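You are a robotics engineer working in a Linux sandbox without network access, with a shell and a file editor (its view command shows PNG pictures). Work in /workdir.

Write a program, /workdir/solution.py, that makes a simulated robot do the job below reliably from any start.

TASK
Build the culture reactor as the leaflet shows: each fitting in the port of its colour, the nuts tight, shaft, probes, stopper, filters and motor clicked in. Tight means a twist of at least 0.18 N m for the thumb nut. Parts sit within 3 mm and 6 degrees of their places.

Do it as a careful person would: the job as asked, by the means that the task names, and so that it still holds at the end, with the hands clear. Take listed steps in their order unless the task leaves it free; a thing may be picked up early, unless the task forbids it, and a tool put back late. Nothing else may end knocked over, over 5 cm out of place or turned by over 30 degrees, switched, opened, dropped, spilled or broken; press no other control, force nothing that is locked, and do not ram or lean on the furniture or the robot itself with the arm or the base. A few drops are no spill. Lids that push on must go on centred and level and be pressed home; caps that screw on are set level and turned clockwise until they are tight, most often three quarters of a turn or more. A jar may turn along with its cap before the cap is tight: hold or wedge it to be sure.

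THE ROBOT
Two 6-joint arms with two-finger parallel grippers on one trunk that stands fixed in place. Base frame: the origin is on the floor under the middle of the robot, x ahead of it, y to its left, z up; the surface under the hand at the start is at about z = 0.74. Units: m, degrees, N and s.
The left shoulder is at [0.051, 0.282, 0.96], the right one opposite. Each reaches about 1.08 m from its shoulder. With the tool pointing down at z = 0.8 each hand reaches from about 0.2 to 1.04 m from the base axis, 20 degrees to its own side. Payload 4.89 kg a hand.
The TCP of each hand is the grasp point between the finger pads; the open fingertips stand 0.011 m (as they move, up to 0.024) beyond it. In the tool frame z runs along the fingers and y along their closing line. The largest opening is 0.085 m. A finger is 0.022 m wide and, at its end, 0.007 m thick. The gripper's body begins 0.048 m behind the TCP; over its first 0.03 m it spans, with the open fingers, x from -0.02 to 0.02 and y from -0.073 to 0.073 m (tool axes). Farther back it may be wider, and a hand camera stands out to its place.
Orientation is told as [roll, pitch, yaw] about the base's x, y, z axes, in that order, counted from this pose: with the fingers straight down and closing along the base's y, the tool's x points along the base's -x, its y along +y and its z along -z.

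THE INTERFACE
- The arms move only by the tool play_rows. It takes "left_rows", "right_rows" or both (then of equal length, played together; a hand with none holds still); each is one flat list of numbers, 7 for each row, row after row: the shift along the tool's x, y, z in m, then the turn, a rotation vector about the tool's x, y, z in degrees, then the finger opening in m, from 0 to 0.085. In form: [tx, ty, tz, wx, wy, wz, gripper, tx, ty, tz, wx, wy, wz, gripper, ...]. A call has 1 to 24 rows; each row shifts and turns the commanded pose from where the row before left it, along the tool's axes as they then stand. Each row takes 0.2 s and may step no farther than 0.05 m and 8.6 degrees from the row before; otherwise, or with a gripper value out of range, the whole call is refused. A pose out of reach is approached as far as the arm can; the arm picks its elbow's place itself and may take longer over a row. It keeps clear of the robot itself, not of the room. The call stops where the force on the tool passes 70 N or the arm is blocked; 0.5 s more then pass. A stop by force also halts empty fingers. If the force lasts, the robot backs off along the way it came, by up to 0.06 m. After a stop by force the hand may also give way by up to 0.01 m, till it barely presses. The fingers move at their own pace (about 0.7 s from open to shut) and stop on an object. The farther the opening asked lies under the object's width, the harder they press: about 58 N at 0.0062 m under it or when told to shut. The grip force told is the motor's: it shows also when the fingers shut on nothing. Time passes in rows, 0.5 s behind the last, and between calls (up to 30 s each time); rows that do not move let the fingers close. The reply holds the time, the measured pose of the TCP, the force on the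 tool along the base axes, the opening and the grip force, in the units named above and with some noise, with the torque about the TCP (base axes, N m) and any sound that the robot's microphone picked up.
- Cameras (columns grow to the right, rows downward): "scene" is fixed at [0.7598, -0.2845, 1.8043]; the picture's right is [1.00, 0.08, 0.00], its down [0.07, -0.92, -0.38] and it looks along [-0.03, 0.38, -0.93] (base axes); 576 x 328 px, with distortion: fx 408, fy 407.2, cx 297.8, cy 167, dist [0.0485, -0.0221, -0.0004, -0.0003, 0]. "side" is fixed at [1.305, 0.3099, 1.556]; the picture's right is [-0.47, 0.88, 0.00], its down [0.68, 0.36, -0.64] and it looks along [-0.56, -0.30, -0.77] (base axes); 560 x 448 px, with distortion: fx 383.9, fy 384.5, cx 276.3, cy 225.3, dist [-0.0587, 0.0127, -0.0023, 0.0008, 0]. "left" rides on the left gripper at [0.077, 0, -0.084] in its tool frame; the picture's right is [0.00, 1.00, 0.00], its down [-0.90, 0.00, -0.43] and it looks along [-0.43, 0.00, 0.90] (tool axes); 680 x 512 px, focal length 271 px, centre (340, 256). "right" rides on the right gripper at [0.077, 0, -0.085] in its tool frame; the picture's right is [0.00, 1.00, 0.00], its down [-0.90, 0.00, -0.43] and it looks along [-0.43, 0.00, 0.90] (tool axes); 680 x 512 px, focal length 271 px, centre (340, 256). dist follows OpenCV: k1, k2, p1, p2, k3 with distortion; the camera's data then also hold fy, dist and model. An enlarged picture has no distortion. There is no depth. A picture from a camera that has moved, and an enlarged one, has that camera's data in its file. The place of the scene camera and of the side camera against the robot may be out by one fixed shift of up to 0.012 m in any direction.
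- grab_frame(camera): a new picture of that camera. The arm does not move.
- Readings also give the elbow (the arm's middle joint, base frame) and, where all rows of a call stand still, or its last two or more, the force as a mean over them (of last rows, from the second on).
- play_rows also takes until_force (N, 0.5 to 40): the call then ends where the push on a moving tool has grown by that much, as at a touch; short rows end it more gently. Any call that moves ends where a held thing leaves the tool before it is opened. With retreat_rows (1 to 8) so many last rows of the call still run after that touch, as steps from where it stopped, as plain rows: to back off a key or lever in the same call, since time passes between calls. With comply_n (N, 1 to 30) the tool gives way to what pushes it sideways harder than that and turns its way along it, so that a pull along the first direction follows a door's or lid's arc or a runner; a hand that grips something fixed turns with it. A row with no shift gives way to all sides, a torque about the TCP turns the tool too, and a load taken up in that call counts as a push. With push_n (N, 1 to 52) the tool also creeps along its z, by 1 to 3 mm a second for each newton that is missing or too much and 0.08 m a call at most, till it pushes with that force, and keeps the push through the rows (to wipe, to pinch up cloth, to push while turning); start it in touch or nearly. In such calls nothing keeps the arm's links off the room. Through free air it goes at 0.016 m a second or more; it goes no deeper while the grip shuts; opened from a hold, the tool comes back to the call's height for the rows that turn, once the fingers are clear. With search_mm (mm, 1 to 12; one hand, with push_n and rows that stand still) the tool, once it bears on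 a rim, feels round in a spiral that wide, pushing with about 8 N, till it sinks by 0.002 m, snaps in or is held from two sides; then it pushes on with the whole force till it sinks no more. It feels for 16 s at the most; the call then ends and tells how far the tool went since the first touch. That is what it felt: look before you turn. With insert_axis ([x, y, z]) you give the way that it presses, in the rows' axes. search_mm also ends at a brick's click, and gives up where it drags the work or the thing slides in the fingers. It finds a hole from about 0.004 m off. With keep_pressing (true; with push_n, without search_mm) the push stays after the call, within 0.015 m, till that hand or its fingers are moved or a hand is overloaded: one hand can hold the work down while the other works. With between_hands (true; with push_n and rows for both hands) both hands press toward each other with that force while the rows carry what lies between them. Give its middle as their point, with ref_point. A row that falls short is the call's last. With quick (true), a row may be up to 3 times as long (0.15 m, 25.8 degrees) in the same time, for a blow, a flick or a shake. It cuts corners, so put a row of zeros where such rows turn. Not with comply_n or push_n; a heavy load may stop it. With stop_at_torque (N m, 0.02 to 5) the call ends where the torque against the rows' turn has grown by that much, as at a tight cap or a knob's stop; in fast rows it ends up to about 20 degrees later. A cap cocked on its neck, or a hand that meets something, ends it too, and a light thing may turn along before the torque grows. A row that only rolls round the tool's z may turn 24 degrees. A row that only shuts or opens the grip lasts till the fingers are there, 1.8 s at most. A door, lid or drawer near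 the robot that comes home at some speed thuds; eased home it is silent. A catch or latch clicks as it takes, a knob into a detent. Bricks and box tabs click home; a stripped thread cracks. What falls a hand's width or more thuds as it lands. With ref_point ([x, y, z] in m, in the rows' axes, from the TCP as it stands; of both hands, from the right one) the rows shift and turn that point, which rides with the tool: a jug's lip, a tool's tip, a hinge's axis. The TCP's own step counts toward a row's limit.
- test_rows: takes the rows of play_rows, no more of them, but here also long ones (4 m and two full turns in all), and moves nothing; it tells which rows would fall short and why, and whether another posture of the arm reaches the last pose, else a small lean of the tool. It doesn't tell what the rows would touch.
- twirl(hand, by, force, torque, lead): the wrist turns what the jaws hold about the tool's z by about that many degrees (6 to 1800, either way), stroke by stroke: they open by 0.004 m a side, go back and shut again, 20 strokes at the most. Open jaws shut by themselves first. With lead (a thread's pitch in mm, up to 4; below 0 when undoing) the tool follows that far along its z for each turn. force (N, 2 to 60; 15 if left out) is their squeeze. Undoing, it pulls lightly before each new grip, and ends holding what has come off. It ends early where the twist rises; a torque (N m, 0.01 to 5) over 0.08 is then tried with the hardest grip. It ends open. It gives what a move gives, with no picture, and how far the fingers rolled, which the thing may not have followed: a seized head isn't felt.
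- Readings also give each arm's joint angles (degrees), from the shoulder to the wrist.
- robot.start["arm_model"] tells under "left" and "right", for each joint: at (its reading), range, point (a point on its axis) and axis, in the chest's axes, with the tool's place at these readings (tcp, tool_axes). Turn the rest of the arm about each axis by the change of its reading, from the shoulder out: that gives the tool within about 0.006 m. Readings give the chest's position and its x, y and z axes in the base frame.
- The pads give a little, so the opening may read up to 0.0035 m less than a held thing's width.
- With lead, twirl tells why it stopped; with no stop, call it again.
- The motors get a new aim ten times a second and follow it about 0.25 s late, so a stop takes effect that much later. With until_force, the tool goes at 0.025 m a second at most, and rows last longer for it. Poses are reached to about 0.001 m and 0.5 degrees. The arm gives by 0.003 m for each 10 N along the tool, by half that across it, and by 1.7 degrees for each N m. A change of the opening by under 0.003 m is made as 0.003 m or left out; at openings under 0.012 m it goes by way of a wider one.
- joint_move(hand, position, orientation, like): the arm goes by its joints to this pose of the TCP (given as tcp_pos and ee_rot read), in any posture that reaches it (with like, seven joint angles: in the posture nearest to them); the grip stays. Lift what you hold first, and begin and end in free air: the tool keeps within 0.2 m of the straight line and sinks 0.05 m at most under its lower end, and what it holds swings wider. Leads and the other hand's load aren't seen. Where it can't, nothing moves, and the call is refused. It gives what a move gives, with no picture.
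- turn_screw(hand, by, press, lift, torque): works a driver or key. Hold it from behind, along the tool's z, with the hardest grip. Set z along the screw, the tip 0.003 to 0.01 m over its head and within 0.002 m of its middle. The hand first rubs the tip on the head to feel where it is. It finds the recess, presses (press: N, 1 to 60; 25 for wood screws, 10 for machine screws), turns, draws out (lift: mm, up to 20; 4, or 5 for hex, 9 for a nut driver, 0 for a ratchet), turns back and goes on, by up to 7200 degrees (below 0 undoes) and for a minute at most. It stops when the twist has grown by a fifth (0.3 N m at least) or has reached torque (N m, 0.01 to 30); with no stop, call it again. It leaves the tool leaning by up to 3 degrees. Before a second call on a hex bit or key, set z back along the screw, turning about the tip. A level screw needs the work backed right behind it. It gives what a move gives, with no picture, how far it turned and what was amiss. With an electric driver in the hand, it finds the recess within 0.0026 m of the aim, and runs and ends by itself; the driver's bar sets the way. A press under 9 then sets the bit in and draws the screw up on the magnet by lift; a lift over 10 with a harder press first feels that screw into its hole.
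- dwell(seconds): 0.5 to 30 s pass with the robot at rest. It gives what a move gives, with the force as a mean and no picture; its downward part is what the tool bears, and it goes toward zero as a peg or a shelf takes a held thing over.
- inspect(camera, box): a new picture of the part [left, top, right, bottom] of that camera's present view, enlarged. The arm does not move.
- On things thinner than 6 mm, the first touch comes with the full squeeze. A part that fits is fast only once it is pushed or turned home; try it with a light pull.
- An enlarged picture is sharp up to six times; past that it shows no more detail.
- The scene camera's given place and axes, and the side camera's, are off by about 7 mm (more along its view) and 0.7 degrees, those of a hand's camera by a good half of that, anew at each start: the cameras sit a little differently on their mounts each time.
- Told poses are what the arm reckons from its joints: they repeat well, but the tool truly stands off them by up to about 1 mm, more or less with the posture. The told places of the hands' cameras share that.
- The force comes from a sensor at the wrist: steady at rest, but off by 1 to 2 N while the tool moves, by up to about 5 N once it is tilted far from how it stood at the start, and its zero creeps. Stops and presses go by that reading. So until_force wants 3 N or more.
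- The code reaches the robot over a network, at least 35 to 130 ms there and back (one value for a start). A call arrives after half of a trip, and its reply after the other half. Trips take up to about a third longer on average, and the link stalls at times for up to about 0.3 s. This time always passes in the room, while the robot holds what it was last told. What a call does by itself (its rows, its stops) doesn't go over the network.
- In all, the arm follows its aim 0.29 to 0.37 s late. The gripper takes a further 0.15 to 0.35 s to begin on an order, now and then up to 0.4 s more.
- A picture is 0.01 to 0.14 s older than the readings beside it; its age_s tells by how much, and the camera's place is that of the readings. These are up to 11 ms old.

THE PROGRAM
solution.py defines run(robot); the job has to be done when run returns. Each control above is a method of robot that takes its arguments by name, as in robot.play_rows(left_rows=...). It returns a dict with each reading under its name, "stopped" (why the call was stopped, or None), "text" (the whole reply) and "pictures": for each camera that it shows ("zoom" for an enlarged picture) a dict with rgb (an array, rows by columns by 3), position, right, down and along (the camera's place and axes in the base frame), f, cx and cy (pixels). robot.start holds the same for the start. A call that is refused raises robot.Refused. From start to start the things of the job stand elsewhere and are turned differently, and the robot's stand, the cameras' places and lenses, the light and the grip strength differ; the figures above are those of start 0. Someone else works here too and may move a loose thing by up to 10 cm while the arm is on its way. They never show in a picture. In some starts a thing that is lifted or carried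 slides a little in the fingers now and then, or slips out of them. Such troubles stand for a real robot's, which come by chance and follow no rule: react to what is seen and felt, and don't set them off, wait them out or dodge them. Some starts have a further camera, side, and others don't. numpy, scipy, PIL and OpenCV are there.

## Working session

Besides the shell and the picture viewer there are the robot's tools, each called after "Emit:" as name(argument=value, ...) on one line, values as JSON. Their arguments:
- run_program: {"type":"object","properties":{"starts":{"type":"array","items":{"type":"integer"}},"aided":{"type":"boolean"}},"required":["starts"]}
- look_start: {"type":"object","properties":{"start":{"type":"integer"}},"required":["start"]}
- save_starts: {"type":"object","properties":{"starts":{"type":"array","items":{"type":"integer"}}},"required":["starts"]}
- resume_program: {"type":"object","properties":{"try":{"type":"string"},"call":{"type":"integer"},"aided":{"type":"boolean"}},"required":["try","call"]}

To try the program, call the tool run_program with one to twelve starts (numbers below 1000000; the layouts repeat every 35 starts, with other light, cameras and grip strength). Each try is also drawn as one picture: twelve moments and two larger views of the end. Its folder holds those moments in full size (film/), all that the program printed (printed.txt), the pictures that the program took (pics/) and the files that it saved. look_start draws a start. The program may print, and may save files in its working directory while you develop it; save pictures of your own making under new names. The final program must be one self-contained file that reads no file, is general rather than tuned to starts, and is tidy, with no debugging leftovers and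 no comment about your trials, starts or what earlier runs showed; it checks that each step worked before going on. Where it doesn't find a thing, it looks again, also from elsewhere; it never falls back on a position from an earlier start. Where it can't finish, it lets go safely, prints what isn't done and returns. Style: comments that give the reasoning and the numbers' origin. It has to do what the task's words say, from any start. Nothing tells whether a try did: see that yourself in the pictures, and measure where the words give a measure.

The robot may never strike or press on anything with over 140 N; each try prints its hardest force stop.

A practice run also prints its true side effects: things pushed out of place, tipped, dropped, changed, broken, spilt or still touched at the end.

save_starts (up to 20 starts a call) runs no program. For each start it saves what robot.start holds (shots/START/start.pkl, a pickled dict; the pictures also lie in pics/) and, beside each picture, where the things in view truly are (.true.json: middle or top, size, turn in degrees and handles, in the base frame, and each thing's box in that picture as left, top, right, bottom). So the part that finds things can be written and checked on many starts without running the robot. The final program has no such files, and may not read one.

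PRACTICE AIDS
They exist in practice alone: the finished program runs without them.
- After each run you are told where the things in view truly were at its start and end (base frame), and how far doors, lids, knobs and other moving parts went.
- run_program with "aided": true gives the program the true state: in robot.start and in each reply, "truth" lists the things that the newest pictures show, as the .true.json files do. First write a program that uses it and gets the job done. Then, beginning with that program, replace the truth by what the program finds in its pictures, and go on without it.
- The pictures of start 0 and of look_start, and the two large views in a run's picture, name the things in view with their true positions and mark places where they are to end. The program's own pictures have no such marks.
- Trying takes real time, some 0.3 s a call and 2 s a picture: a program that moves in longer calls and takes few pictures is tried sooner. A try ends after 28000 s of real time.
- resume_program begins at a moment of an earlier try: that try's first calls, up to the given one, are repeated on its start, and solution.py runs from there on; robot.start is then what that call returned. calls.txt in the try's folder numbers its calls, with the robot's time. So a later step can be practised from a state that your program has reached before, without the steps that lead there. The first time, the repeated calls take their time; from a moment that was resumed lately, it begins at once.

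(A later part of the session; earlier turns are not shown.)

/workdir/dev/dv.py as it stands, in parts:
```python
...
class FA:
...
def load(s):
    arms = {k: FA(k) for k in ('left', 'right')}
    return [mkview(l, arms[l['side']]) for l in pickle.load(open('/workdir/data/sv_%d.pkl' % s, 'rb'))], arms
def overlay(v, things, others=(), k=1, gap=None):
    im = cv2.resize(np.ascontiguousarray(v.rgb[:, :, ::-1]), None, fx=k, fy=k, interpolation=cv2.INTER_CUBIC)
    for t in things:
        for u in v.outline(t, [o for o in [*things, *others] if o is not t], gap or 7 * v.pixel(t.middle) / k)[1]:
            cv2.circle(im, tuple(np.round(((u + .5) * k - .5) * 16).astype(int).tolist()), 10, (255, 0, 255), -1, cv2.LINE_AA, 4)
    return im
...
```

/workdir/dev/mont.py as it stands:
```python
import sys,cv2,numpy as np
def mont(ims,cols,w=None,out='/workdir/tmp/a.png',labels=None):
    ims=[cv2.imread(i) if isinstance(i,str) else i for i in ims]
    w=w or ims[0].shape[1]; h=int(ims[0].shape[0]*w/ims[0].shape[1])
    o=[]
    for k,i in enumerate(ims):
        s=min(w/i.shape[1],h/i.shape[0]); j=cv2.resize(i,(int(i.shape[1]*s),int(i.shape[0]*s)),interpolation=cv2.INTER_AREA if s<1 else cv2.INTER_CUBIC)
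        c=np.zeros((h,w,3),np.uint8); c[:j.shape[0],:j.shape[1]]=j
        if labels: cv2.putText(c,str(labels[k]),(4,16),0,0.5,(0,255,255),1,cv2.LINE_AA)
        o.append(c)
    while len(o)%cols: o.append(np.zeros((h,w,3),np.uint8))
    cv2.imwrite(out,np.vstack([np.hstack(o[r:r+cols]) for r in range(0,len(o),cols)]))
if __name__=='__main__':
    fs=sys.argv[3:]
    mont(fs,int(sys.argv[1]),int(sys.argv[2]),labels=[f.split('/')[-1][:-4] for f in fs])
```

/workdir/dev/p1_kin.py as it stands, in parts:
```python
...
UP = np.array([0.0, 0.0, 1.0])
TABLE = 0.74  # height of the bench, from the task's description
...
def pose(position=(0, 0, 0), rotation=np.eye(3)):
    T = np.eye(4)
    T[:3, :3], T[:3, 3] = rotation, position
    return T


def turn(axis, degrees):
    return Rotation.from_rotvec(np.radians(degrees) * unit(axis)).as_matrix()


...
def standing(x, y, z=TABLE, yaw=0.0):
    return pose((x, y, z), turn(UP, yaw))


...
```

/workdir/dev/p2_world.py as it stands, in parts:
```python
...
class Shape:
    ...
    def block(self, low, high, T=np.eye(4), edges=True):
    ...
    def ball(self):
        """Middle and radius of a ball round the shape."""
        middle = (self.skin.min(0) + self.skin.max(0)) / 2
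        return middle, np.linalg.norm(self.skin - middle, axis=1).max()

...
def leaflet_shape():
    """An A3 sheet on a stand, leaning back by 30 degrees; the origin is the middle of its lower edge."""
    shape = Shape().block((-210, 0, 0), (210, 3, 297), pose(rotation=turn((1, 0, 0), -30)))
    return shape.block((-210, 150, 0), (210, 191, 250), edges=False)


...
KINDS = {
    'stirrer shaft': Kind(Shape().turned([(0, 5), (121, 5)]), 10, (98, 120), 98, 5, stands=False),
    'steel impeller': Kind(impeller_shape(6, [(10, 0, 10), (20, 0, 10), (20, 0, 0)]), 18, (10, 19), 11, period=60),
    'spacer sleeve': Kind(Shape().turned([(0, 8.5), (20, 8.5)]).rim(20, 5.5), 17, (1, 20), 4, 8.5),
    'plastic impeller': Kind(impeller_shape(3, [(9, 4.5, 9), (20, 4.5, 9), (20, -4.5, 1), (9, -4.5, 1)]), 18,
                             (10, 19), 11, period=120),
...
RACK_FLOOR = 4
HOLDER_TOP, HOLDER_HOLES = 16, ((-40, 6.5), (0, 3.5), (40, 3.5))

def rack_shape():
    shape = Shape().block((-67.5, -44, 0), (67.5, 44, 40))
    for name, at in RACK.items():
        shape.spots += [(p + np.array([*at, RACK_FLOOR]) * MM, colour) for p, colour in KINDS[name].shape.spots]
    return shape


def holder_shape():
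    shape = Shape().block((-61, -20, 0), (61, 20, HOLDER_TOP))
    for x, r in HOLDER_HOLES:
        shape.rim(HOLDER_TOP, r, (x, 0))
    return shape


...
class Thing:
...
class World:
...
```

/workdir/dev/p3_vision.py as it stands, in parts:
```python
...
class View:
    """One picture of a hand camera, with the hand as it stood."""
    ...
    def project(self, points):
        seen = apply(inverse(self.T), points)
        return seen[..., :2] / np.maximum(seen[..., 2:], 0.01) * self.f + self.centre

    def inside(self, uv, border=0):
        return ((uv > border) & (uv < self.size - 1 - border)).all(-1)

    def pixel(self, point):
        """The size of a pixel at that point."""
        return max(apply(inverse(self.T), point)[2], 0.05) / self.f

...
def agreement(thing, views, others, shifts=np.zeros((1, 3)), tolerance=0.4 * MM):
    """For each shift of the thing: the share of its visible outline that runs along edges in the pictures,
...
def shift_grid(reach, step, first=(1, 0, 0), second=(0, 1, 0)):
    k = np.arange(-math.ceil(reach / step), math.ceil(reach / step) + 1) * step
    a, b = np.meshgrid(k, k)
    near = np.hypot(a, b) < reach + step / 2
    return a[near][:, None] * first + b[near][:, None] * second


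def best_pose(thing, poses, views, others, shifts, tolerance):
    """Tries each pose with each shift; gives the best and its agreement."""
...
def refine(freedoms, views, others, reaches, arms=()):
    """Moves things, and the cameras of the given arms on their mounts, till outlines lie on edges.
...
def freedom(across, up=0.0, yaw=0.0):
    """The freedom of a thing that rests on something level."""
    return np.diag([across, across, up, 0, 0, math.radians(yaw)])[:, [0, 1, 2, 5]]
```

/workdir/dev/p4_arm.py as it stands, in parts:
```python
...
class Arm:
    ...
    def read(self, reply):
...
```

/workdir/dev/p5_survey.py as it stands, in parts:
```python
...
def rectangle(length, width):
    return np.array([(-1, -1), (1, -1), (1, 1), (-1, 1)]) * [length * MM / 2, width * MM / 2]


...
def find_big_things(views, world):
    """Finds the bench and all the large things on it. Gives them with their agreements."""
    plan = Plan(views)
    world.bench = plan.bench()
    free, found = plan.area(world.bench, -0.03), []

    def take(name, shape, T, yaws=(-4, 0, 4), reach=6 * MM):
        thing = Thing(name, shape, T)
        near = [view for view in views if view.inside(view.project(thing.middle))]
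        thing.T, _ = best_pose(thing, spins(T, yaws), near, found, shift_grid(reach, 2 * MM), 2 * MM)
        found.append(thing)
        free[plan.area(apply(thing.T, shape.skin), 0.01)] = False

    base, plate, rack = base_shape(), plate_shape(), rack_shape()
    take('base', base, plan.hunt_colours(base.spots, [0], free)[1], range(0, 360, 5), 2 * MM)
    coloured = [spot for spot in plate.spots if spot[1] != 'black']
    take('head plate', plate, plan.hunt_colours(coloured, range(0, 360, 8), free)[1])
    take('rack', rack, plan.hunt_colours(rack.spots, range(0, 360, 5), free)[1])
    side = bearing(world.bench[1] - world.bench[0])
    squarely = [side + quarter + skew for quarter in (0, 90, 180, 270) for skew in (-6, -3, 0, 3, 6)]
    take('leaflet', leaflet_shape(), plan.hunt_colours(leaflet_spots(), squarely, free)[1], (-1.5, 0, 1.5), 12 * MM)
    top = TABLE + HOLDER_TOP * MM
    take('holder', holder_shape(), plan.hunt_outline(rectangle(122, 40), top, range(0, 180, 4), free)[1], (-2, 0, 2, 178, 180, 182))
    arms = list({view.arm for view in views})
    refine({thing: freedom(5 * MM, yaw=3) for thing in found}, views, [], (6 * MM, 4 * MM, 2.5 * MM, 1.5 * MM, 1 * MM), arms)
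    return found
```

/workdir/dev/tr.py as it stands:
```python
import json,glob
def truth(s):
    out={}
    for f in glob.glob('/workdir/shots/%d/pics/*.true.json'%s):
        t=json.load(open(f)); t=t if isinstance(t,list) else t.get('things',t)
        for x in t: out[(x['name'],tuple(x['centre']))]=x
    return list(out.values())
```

View /workdir/tmp/a.png

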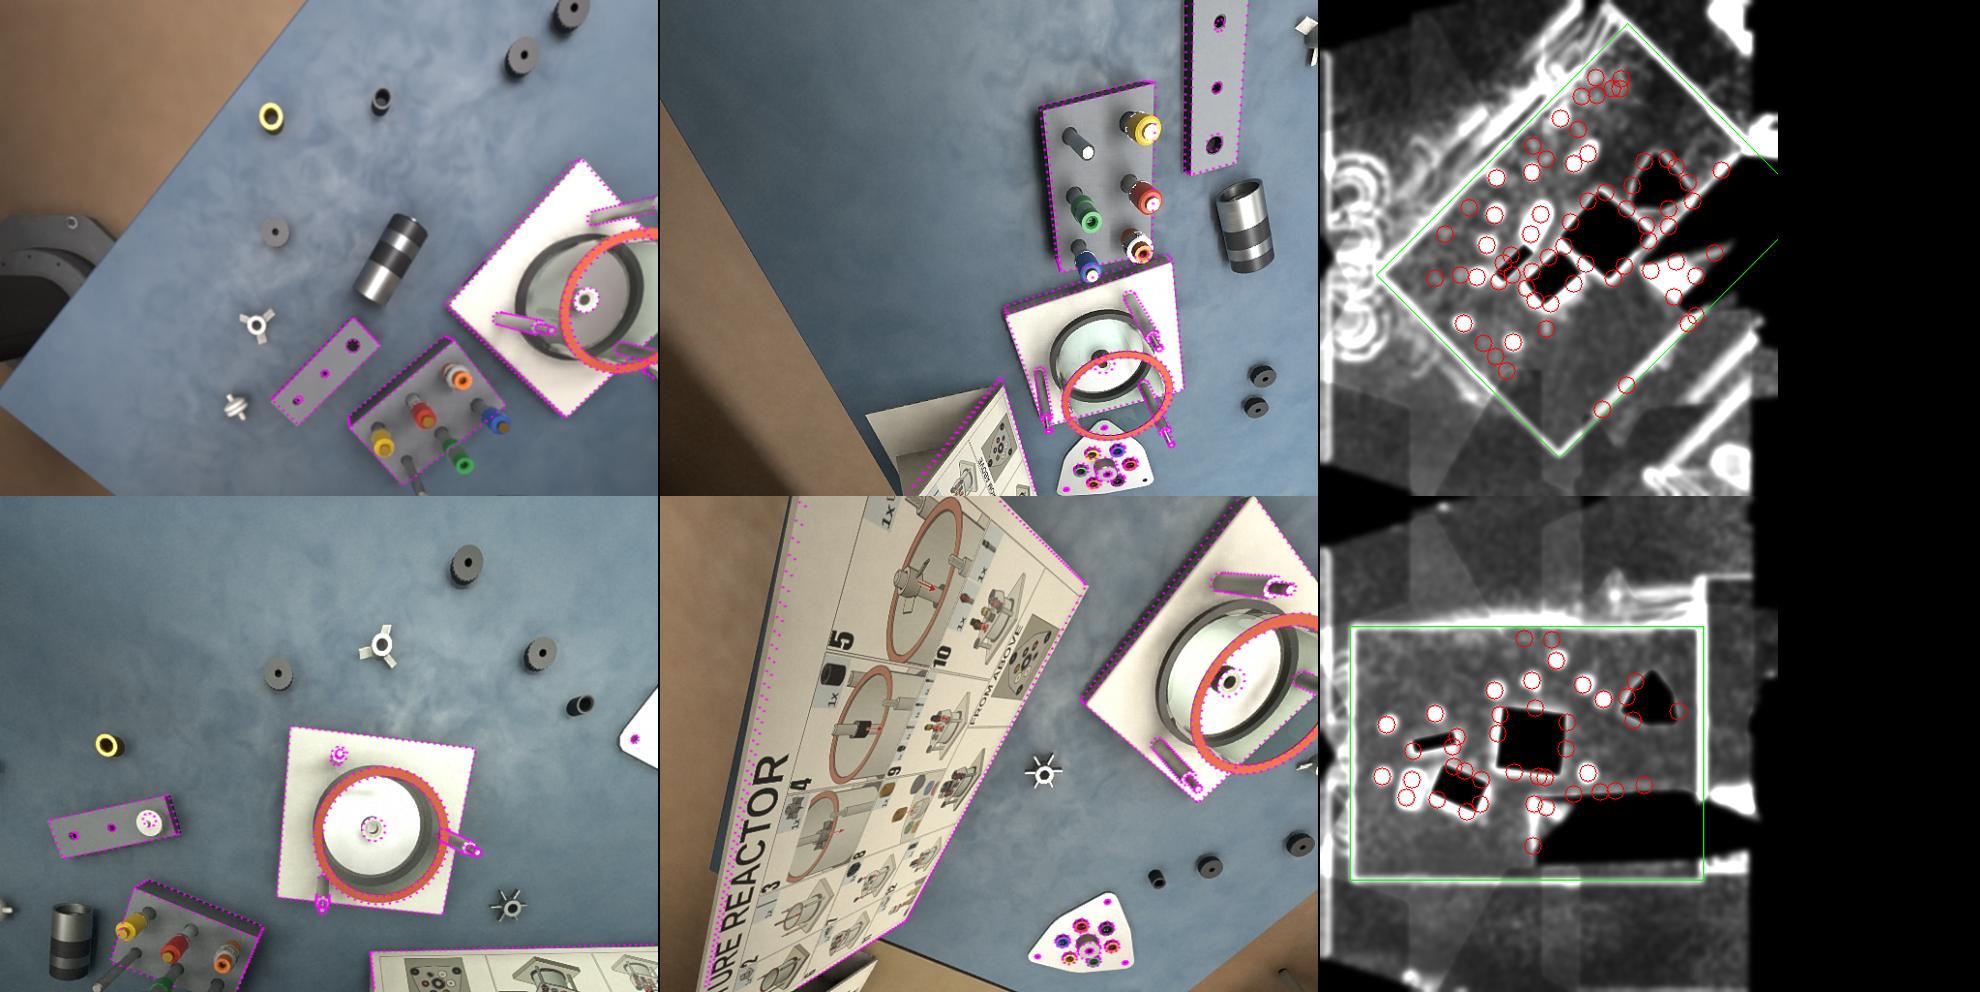

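```bash
cd /workdir/dev; cat > t2.py <<'E'
from dv import *
from scipy.optimize import minimize
cv2.setNumThreads(1)
D = []
for s in (1, 9, 22, 13):
    V, arms = load(s); w = World(); found = find_big_things(V, w); D.append((V, {t.name: t for t in found}))
def fit(name, make, x0, st):
    for V, F in D:
        t = F[name]; oth = [o for o in F.values() if o is not t]; vs = [v for v in V if v.inside(v.project(t.middle), -100)]
        def cost(x):
            p = x0 + x[3:] * st
            return -agreement(Thing(name, make(*p), t.T @ standing(x[0] * .001, x[1] * .001, 0, x[2] * .3)), vs, oth, tolerance=.001)[0][0]
        n = 3 + len(x0); r = minimize(cost, np.zeros(n), method='Powell', options=dict(xtol=.05, ftol=1e-3, maxfev=350), bounds=[(-3, 3)] * n)
        print(name, np.round(x0 + r.x[3:] * st, 1), np.round(r.x[:3], 1), round(-cost(np.zeros(n)), 3), round(-r.fun, 3), flush=True)
def holder(l, w, h, a, b, c):
    s = Shape().block((-l / 2, -w / 2, 0), (l / 2, w / 2, h))
    for x, r in ((a, 6.5), (b, 3.5), (c, 3.5)): s.rim(h, r, (x, 0))
    return s
fit('holder', holder, np.array([122, 40, 15, -40, 0, 40.]), np.array([1, 1, 1.5, 1, 1, 1]))
fit('rack', lambda l, w, h: Shape().block((-l / 2, -w / 2, 0), (l / 2, w / 2, h)), np.array([135, 88, 40.]), 1)
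fit('leaflet', lambda w, h, a: Shape().block((-w / 2, 0, 0), (w / 2, 1, h), pose(rotation=turn((1, 0, 0), -a))), np.array([420, 300, 30.]), np.array([1, 3, .7]))
E
timeout 550 python3 t2.py; python3 -c "
import pickle
for n in ('survey','e3','e4','e5'):
    l=pickle.load(open('/workdir/tmp/%s.pkl'%n,'rb')); print(n,[(i,x['name']) for i,x in enumerate(l)])"
```

```text
holder [122.9  39.8  18.1 -42.3   0.   42.1] [0.2 0.2 0.4] 0.687 0.837
holder [ 1.237e+02  4.000e+01  1.790e+01 -4.130e+01  1.000e-01  4.200e+01] [-0.8  0.2  0. ] 0.663 0.815
holder [ 1.233e+02  3.920e+01  1.750e+01 -4.030e+01  1.000e-01  4.210e+01] [0.9 0.3 0.5] 0.567 0.644
holder [ 1.239e+02  4.000e+01  1.790e+01 -4.190e+01  1.000e-01  4.230e+01] [ 0.7 -0.   0.2] 0.739 0.892
rack [136.   88.   39.2] [-0.5  0.2 -0.2] 0.703 0.726
rack [135.7  88.   37.7] [-0.1 -0.1  0.2] 0.699 0.738
rack [135.   88.   37.1] [-0.9  0.2 -1. ] 0.498 0.553
rack [135.9  88.1  37.3] [-0.1  0.1  0.2] 0.704 0.744
leaflet [419.5 304.7  32. ] [0.1 0.3 0.5] 0.612 0.664
leaflet [419.7 297.9  29.3] [ 0.6  1.  -1.2] 0.677 0.703
leaflet [420.6 303.3  30. ] [ 0.1 -0.5 -0.5] 0.866 0.911
leaflet [421.8 298.7  29.7] [ 1.3 -0.6  0.5] 0.887 0.922
survey [(0, 'ring'), (1, 'ring'), (2, 'ring'), (3, 'ring'), (4, 'ring'), (5, 'ring'), (6, 'ring'), (7, 'ring'), (8, 'ring'), (9, 'bearing'), (10, 'bearing'), (11, 'stud'), (12, 'stud'), (13, 'nut'), (14, 'nut'), (15, 'plastic'), (16, 'plastic'), (17, 'filter'), (18, 'sleeve'), (19, 'sleeve'), (20, 'steel'), (21, 'steel'), (22, 'motor'), (23, 'motor'), (24, 'coupling'), (25, 'coupling'), (26, 'stopper'), (27, 'holder'), (28, 'rack'), (29, 'rack'), (30, 'rack'), (31, 'plate'), (32, 'plate')]
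e3 [(0, 'ring'), (1, 'ring'), (2, 'ring'), (3, 'ring'), (4, 'ring'), (5, 'ring'), (6, 'plate'), (7, 'plate'), (8, 'plate'), (9, 'shaft held'), (10, 'steel impeller held'), (11, 'steel impeller over'), (12, 'spacer sleeve held'), (13, 'spacer sleeve over'), (14, 'plastic impeller held'), (15, 'plastic impeller over'), (16, 'stack')]
e4 [(0, 'plate held'), (1, 'plate on'), (2, 'nut held'), (3, 'nut held'), (4, 'nut held')]
e5 [(0, 'motor'), (1, 'motor'), (2, 'motor'), (3, 'filter'), (4, 'filter'), (5, 'filter'), (6, 'filter'), (7, 'filter'), (8, 'filter'), (9, 'stopper'), (10, 'stopper'), (11, 'stopper'), (12, 'temperature probe'), (13, 'oxygen probe'), (14, 'acidity probe'), (15, 'vent condenser'), (16, 'air pipe')]
```

```bash
cd /workdir/dev; python3 - <<'E'
s=open('p2_world.py').read()
s=s.replace("HOLDER_TOP, HOLDER_HOLES = 16, ((-40, 6.5), (0, 3.5), (40, 3.5))","HOLDER_TOP, HOLDER_HOLES = 18, ((-42, 6.5), (0, 3.5), (42, 3.5))")
s=s.replace("(-61, -20, 0), (61, 20, HOLDER_TOP)","(-62, -20, 0), (62, 20, HOLDER_TOP)").replace("(-67.5, -44, 0), (67.5, 44, 40)","(-68, -44, 0), (68, 44, 38)")
s=s.replace("(210, 3, 297)","(210, 1, 300)")
open('p2_world.py','w').write(s)
s=open('p5_survey.py').read()
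s=s.replace("rectangle(122, 40)","rectangle(124, 40)")
open('p5_survey.py','w').write(s)
E
cat > t3.py <<'E'
from dv import *
import c2
cv2.setNumThreads(1)
def oldviews(name, cal):
    log = pickle.load(open('/workdir/tmp/%s.pkl' % name, 'rb')); a = FA('left'); c = np.load('/workdir/tmp/%s.npy' % cal)
    a.camera_fix = pose(c[:3], Rotation.from_rotvec(c[3:]).as_matrix()); V = []
    for l in log:
        a.at = pose(l['p'], l['R']); a.opening = l.get('o', .085); V.append(View(l['pic'], a))
    return log, V
def lying(k, P, d):
    R = turn(UP, d) @ turn((0, 1, 0), 90)
    return pose(np.array([P[0], P[1], TABLE + k.lying]) - R[:, 2] * k.length / 2, R)
if __name__ == '__main__':
    ims = []
    log, V = oldviews('survey', 'cal0'); log5, V5 = oldviews('e5', 'cal7')
    for name, idx, L, W in [('thumb nut', (13, 14), log, V), ('plastic impeller', (15, 16), log, V), ('spacer sleeve', (18, 19), log, V), ('steel impeller', (20, 21), log, V), ('drive coupling', (24, 25), log, V), ('head plate', (31, 32), log, V), ('motor', (0, 1), log5, V5), ('filter', (3, 4), log5, V5), ('blanking stopper', (9, 10), log5, V5)]:
        k = KINDS[name]; P = L[idx[0]]['P']; vs = [W[i] for i in idx]
        poses = [lying(k, P, d) for d in range(0, 360, 10)] if L is log5 else [standing(P[0], P[1], yaw=y) for y in range(0, k.period or 1, 8)]
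        t = Thing(name, k.shape, poses[0]); t.T, sc = best_pose(t, poses, vs, [], shift_grid(.016, .001), .001)
        refine({t: freedom(.003, .001, 5)}, vs, [], (.0015, .001, .0005, .0003))
        print(name, round(sc, 2), np.round(t.T[:3, 3], 4), np.round(agreement(t, vs, [])[0], 2), np.round(agreement(t, vs, [], tolerance=.0002)[0], 2))
        for v in vs:
            im = overlay(v, [t], k=2, gap=t.shape.ball[1] / 14); c = v.project(t.middle) * 2; h = int(t.shape.ball[1] / v.pixel(t.middle) * 2.3)
            ims.append(cv2.getRectSubPix((255 * (im / 255) ** .75).astype(np.uint8), (2 * h, 2 * h), tuple(c)))
    mont(ims, 6, 335)
E
python3 t3.py
```

```text
thumb nut 0.65 [0.6493 0.233  0.7402] [0.66] [0.62]
plastic impeller 0.55 [0.5257 0.1937 0.7399] [0.63] [0.62]
spacer sleeve 0.71 [0.8314 0.2155 0.7402] [0.72] [0.69]
steel impeller 0.75 [ 0.7411 -0.069   0.7402] [0.85] [0.89]
drive coupling 0.87 [ 0.5127 -0.1064  0.7407] [0.93] [0.94]
head plate 0.0 [1.0286 0.0482 0.74  ] [0.01] [0.01]
motor 0.48 [ 0.8078 -0.0471  0.7593] [0.53] [0.48]
filter 0.36 [0.5048 0.0552 0.7527] [0.67] [0.68]
blanking stopper 0.36 [0.5596 0.1855 0.749 ] [0.6] [0.59]
```

View /workdir/tmp/a.png

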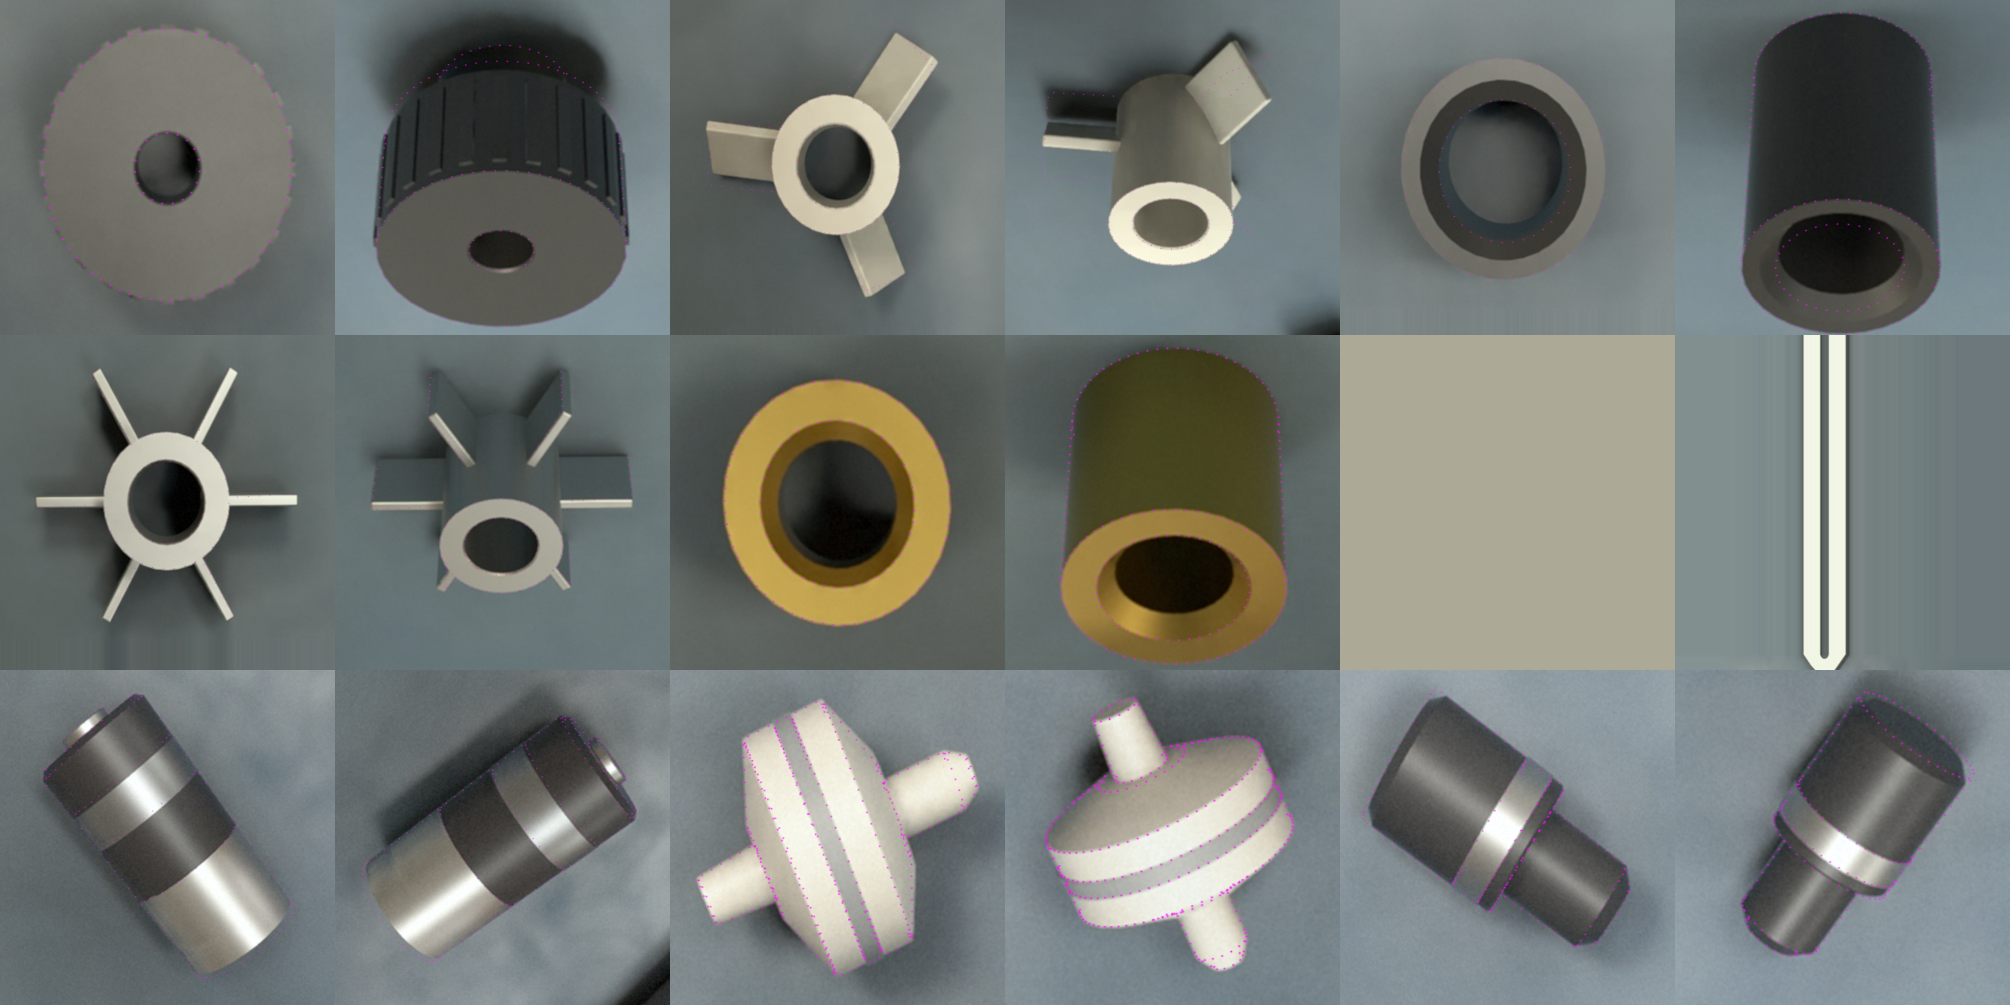

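```bash
cd /workdir; ls; ls dev data; wc -l dev/*.py; cat dev/p1_kin.py
```

```text
data
dev
pics
runs
shots
solution.py
start0
tmp
data:
ov_16.pkl
ov_22.pkl
ov_9.pkl
sv_1.pkl
sv_13.pkl
sv_22.pkl
sv_26.pkl
sv_4.pkl
sv_9.pkl

dev:
__pycache__
c1.py
c2.py
c3.py
c4.py
d_survey.py
dv.py
e1.py
e2.py
e3.py
e4.py
e5.py
fake.py
last.sh
lib0.py
lib1.py
mont.py
p1_kin.py
p2_world.py
p3_vision.py
p4_arm.py
p5_survey.py
showlog.py
t1.py
t2.py
t3.py
tr.py
vis0.py
   38 dev/c1.py
   43 dev/c2.py
   12 dev/c3.py
   10 dev/c4.py
   18 dev/d_survey.py
   20 dev/dv.py
   18 dev/e1.py
   58 dev/e2.py
   41 dev/e3.py
   35 dev/e4.py
   38 dev/e5.py
   19 dev/fake.py
   65 dev/lib0.py
   44 dev/lib1.py
   15 dev/mont.py
  163 dev/p1_kin.py
  313 dev/p2_world.py
  194 dev/p3_vision.py
   75 dev/p4_arm.py
  170 dev/p5_survey.py
    4 dev/showlog.py
   15 dev/t1.py
   21 dev/t2.py
   25 dev/t3.py
    7 dev/tr.py
   34 dev/vis0.py
 1495 total
import functools
import itertools
import math

import cv2
import numpy as np
from scipy import ndimage
from scipy.optimize import least_squares
from scipy.spatial import ConvexHull
from scipy.spatial.transform import Rotation

MM = 0.001
UP = np.array([0.0, 0.0, 1.0])
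TABLE = 0.74  # height of the bench, from the task's description


# ---------------------------------------------------------------- poses
# A pose is a 4 x 4 matrix; a stack of them is a path.

def pose(position=(0, 0, 0), rotation=np.eye(3)):
    T = np.eye(4)
    T[:3, :3], T[:3, 3] = rotation, position
    return T


def turn(axis, degrees):
    return Rotation.from_rotvec(np.radians(degrees) * unit(axis)).as_matrix()


def unit(v):
    v = np.asarray(v, float)
    return v / np.maximum(np.linalg.norm(v, axis=-1, keepdims=True), 1e-12)


def heading(degrees):
    return np.array([math.cos(math.radians(degrees)), math.sin(math.radians(degrees)), 0.0])


def bearing(v):
    return math.degrees(math.atan2(v[1], v[0]))


def angle(a, b):
    return math.degrees(math.acos(np.clip(unit(a) @ unit(b), -1, 1)))


def wrap(degrees):
    return (degrees + 180) % 360 - 180


def inverse(T):
    return pose(-T[:3, :3].T @ T[:3, 3], T[:3, :3].T)


def apply(T, points):
    return np.asarray(points) @ T[:3, :3].T + T[:3, 3]


def shifted(T, by):
    return pose(T[:3, 3] + by, T[:3, :3])


def standing(x, y, z=TABLE, yaw=0.0):
    return pose((x, y, z), turn(UP, yaw))


def flat_distance(a, b):
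    return math.hypot(a[0] - b[0], a[1] - b[1])


def motion(A, B):
    """The shift and the turn (a rotation vector in degrees) from A to B, in A's axes."""
    T = inverse(A) @ B
    return np.r_[T[:3, 3], Rotation.from_matrix(T[:3, :3]).as_rotvec(degrees=True)]


def line(A, B, step=0.01, degrees=4.0):
    """The poses from A (left out) straight to B."""
    w = Rotation.from_matrix(A[:3, :3].T @ B[:3, :3]).as_rotvec()
    d = B[:3, 3] - A[:3, 3]
    n = max(1, math.ceil(np.linalg.norm(d) / step - 1e-6), math.ceil(np.degrees(np.linalg.norm(w)) / degrees - 1e-6))
    k = np.arange(1, n + 1)[:, None] / n
    path = np.tile(np.eye(4), (n, 1, 1))
    path[:, :3, :3] = A[:3, :3] @ Rotation.from_rotvec(k * w).as_matrix()
    path[:, :3, 3] = A[:3, 3] + k * d
    return path


FINGERS_DOWN = np.diag([-1.0, 1.0, -1.0])  # the tool's axes at roll = pitch = yaw = 0


def hand_axes(yaw, lean=0.0, roll=0.0):
    """Tool axes with the camera looking toward `yaw`. A positive lean swings the fingers the same way, which
    brings the camera underneath; a roll makes one finger lower than the other."""
    return turn(UP, yaw) @ turn((1, 0, 0), roll) @ turn((0, 1, 0), -lean) @ FINGERS_DOWN


def tip_length(opening):
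    """How far the fingertips stand beyond the TCP. The fingers swing on 57.5 mm links, which gives the
    11 mm (open) to 24 mm of the robot's description."""
    return math.sqrt(0.0575 ** 2 - (opening / 2 - 0.0057) ** 2) - 0.033


# ---------------------------------------------------------------- arm geometry

class Linkage:
    """Closed-form kinematics of one arm with the elbow up; lengths as in robot.start["arm_model"]."""
    UPPER, FORE, SIDE, WRIST, TOOL = 0.425, 0.392, 0.134, 0.1, 0.242
    # Turn, shoulder, elbow, wrist pitch, wrist tilt and roll. The elbow stays 14 degrees from straight and the
    # wrist 30 from lined up, where the arm follows badly; the roll ends 3 degrees short of the allowed 170.
    LOW = np.radians([-165, -90, 14, -60, -60, -167])
    HIGH = np.radians([165, 108, 155, 268, 60, 167])

    def __init__(self, foot):
        self.foot = np.asarray(foot, float)
        self.side = -self.SIDE * np.sign(foot[1])  # the wrist sits toward the robot's middle

    def joints(self, path):
        """Joint angles for the poses, and whether each pose is within reach."""
        path = path.reshape(-1, 4, 4)
        W = path[:, :3, 3] - self.TOOL * path[:, :3, 2] - self.foot
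        out = np.sqrt(np.maximum(W[:, 0] ** 2 + W[:, 1] ** 2 - self.SIDE ** 2, 1e-6))
        q = np.empty((len(path), 6))
        q[:, 0] = np.arctan2(W[:, 1], W[:, 0]) - np.arctan2(self.side, out)
        M = Rotation.from_euler('z', -q[:, :1]).as_matrix() @ path[:, :3, :3] @ FINGERS_DOWN
        pitch = np.arctan2(M[:, 0, 2], M[:, 2, 2])
        x, z = out - self.WRIST * np.cos(pitch), W[:, 2] + self.WRIST * np.sin(pitch)
        bend = (x * x + z * z - self.UPPER ** 2 - self.FORE ** 2) / (2 * self.UPPER * self.FORE)
        q[:, 2] = np.arccos(np.clip(bend, -1, 1))
        q[:, 1] = np.arctan2(x, z) - np.arctan2(self.FORE * np.sin(q[:, 2]), self.UPPER + self.FORE * np.cos(q[:, 2]))
        q[:, 3] = q[:, 1] + q[:, 2] - pitch
        q[:, 4] = -np.arcsin(np.clip(M[:, 1, 2], -1, 1))
        q[:, 5] = np.arctan2(M[:, 1, 0], M[:, 1, 1])
        return q, ((q >= self.LOW) & (q <= self.HIGH)).all(1) & (out > 0.2)

    def reaches(self, path):
        q, ok = self.joints(path)
        return bool(ok.all()) and (len(q) < 2 or np.abs(np.diff(q[:, 5])).max() < math.pi)

    def chain(self, q):
        """Elbow, forearm's end, two wrist points and tool pose for rows of joint angles."""
        def in_plane(a):
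            return np.stack([np.sin(a), 0 * a, np.cos(a)], 1)
        pitch = q[:, 1] + q[:, 2] - q[:, 3]
        elbow = self.UPPER * in_plane(q[:, 1])
        fore = elbow + self.FORE * in_plane(q[:, 1] + q[:, 2])
        first = fore + [0, self.side, 0]
        second = first + self.WRIST * in_plane(pitch + math.pi / 2)
        swing = Rotation.from_euler('z', q[:, :1])
        points = [swing.apply(p) + self.foot for p in (elbow, fore, first, second)]
        path = np.tile(np.eye(4), (len(q), 1, 1))
        wrist = Rotation.from_euler('YXZ', np.stack([pitch, q[:, 4], q[:, 5]], 1))
        path[:, :3, :3] = (swing * wrist).as_matrix() @ FINGERS_DOWN
        path[:, :3, 3] = points[3] + self.TOOL * path[:, :3, 2]
        return points, path

    def sweep(self, A, B):
        """The poses from A (left out) to B with all joints moving evenly, so that none passes its limit."""
        (a, b), _ = self.joints(np.stack([A, B]))
        n = max(1, math.ceil(np.abs((b - a) * [3, 3, 3, 1.5, 1.5, 1]).max() / math.radians(4)))
        path = self.chain(a + (b - a) * np.arange(1, n + 1)[:, None] / n)[1]
        path[-1] = B
        return path
```

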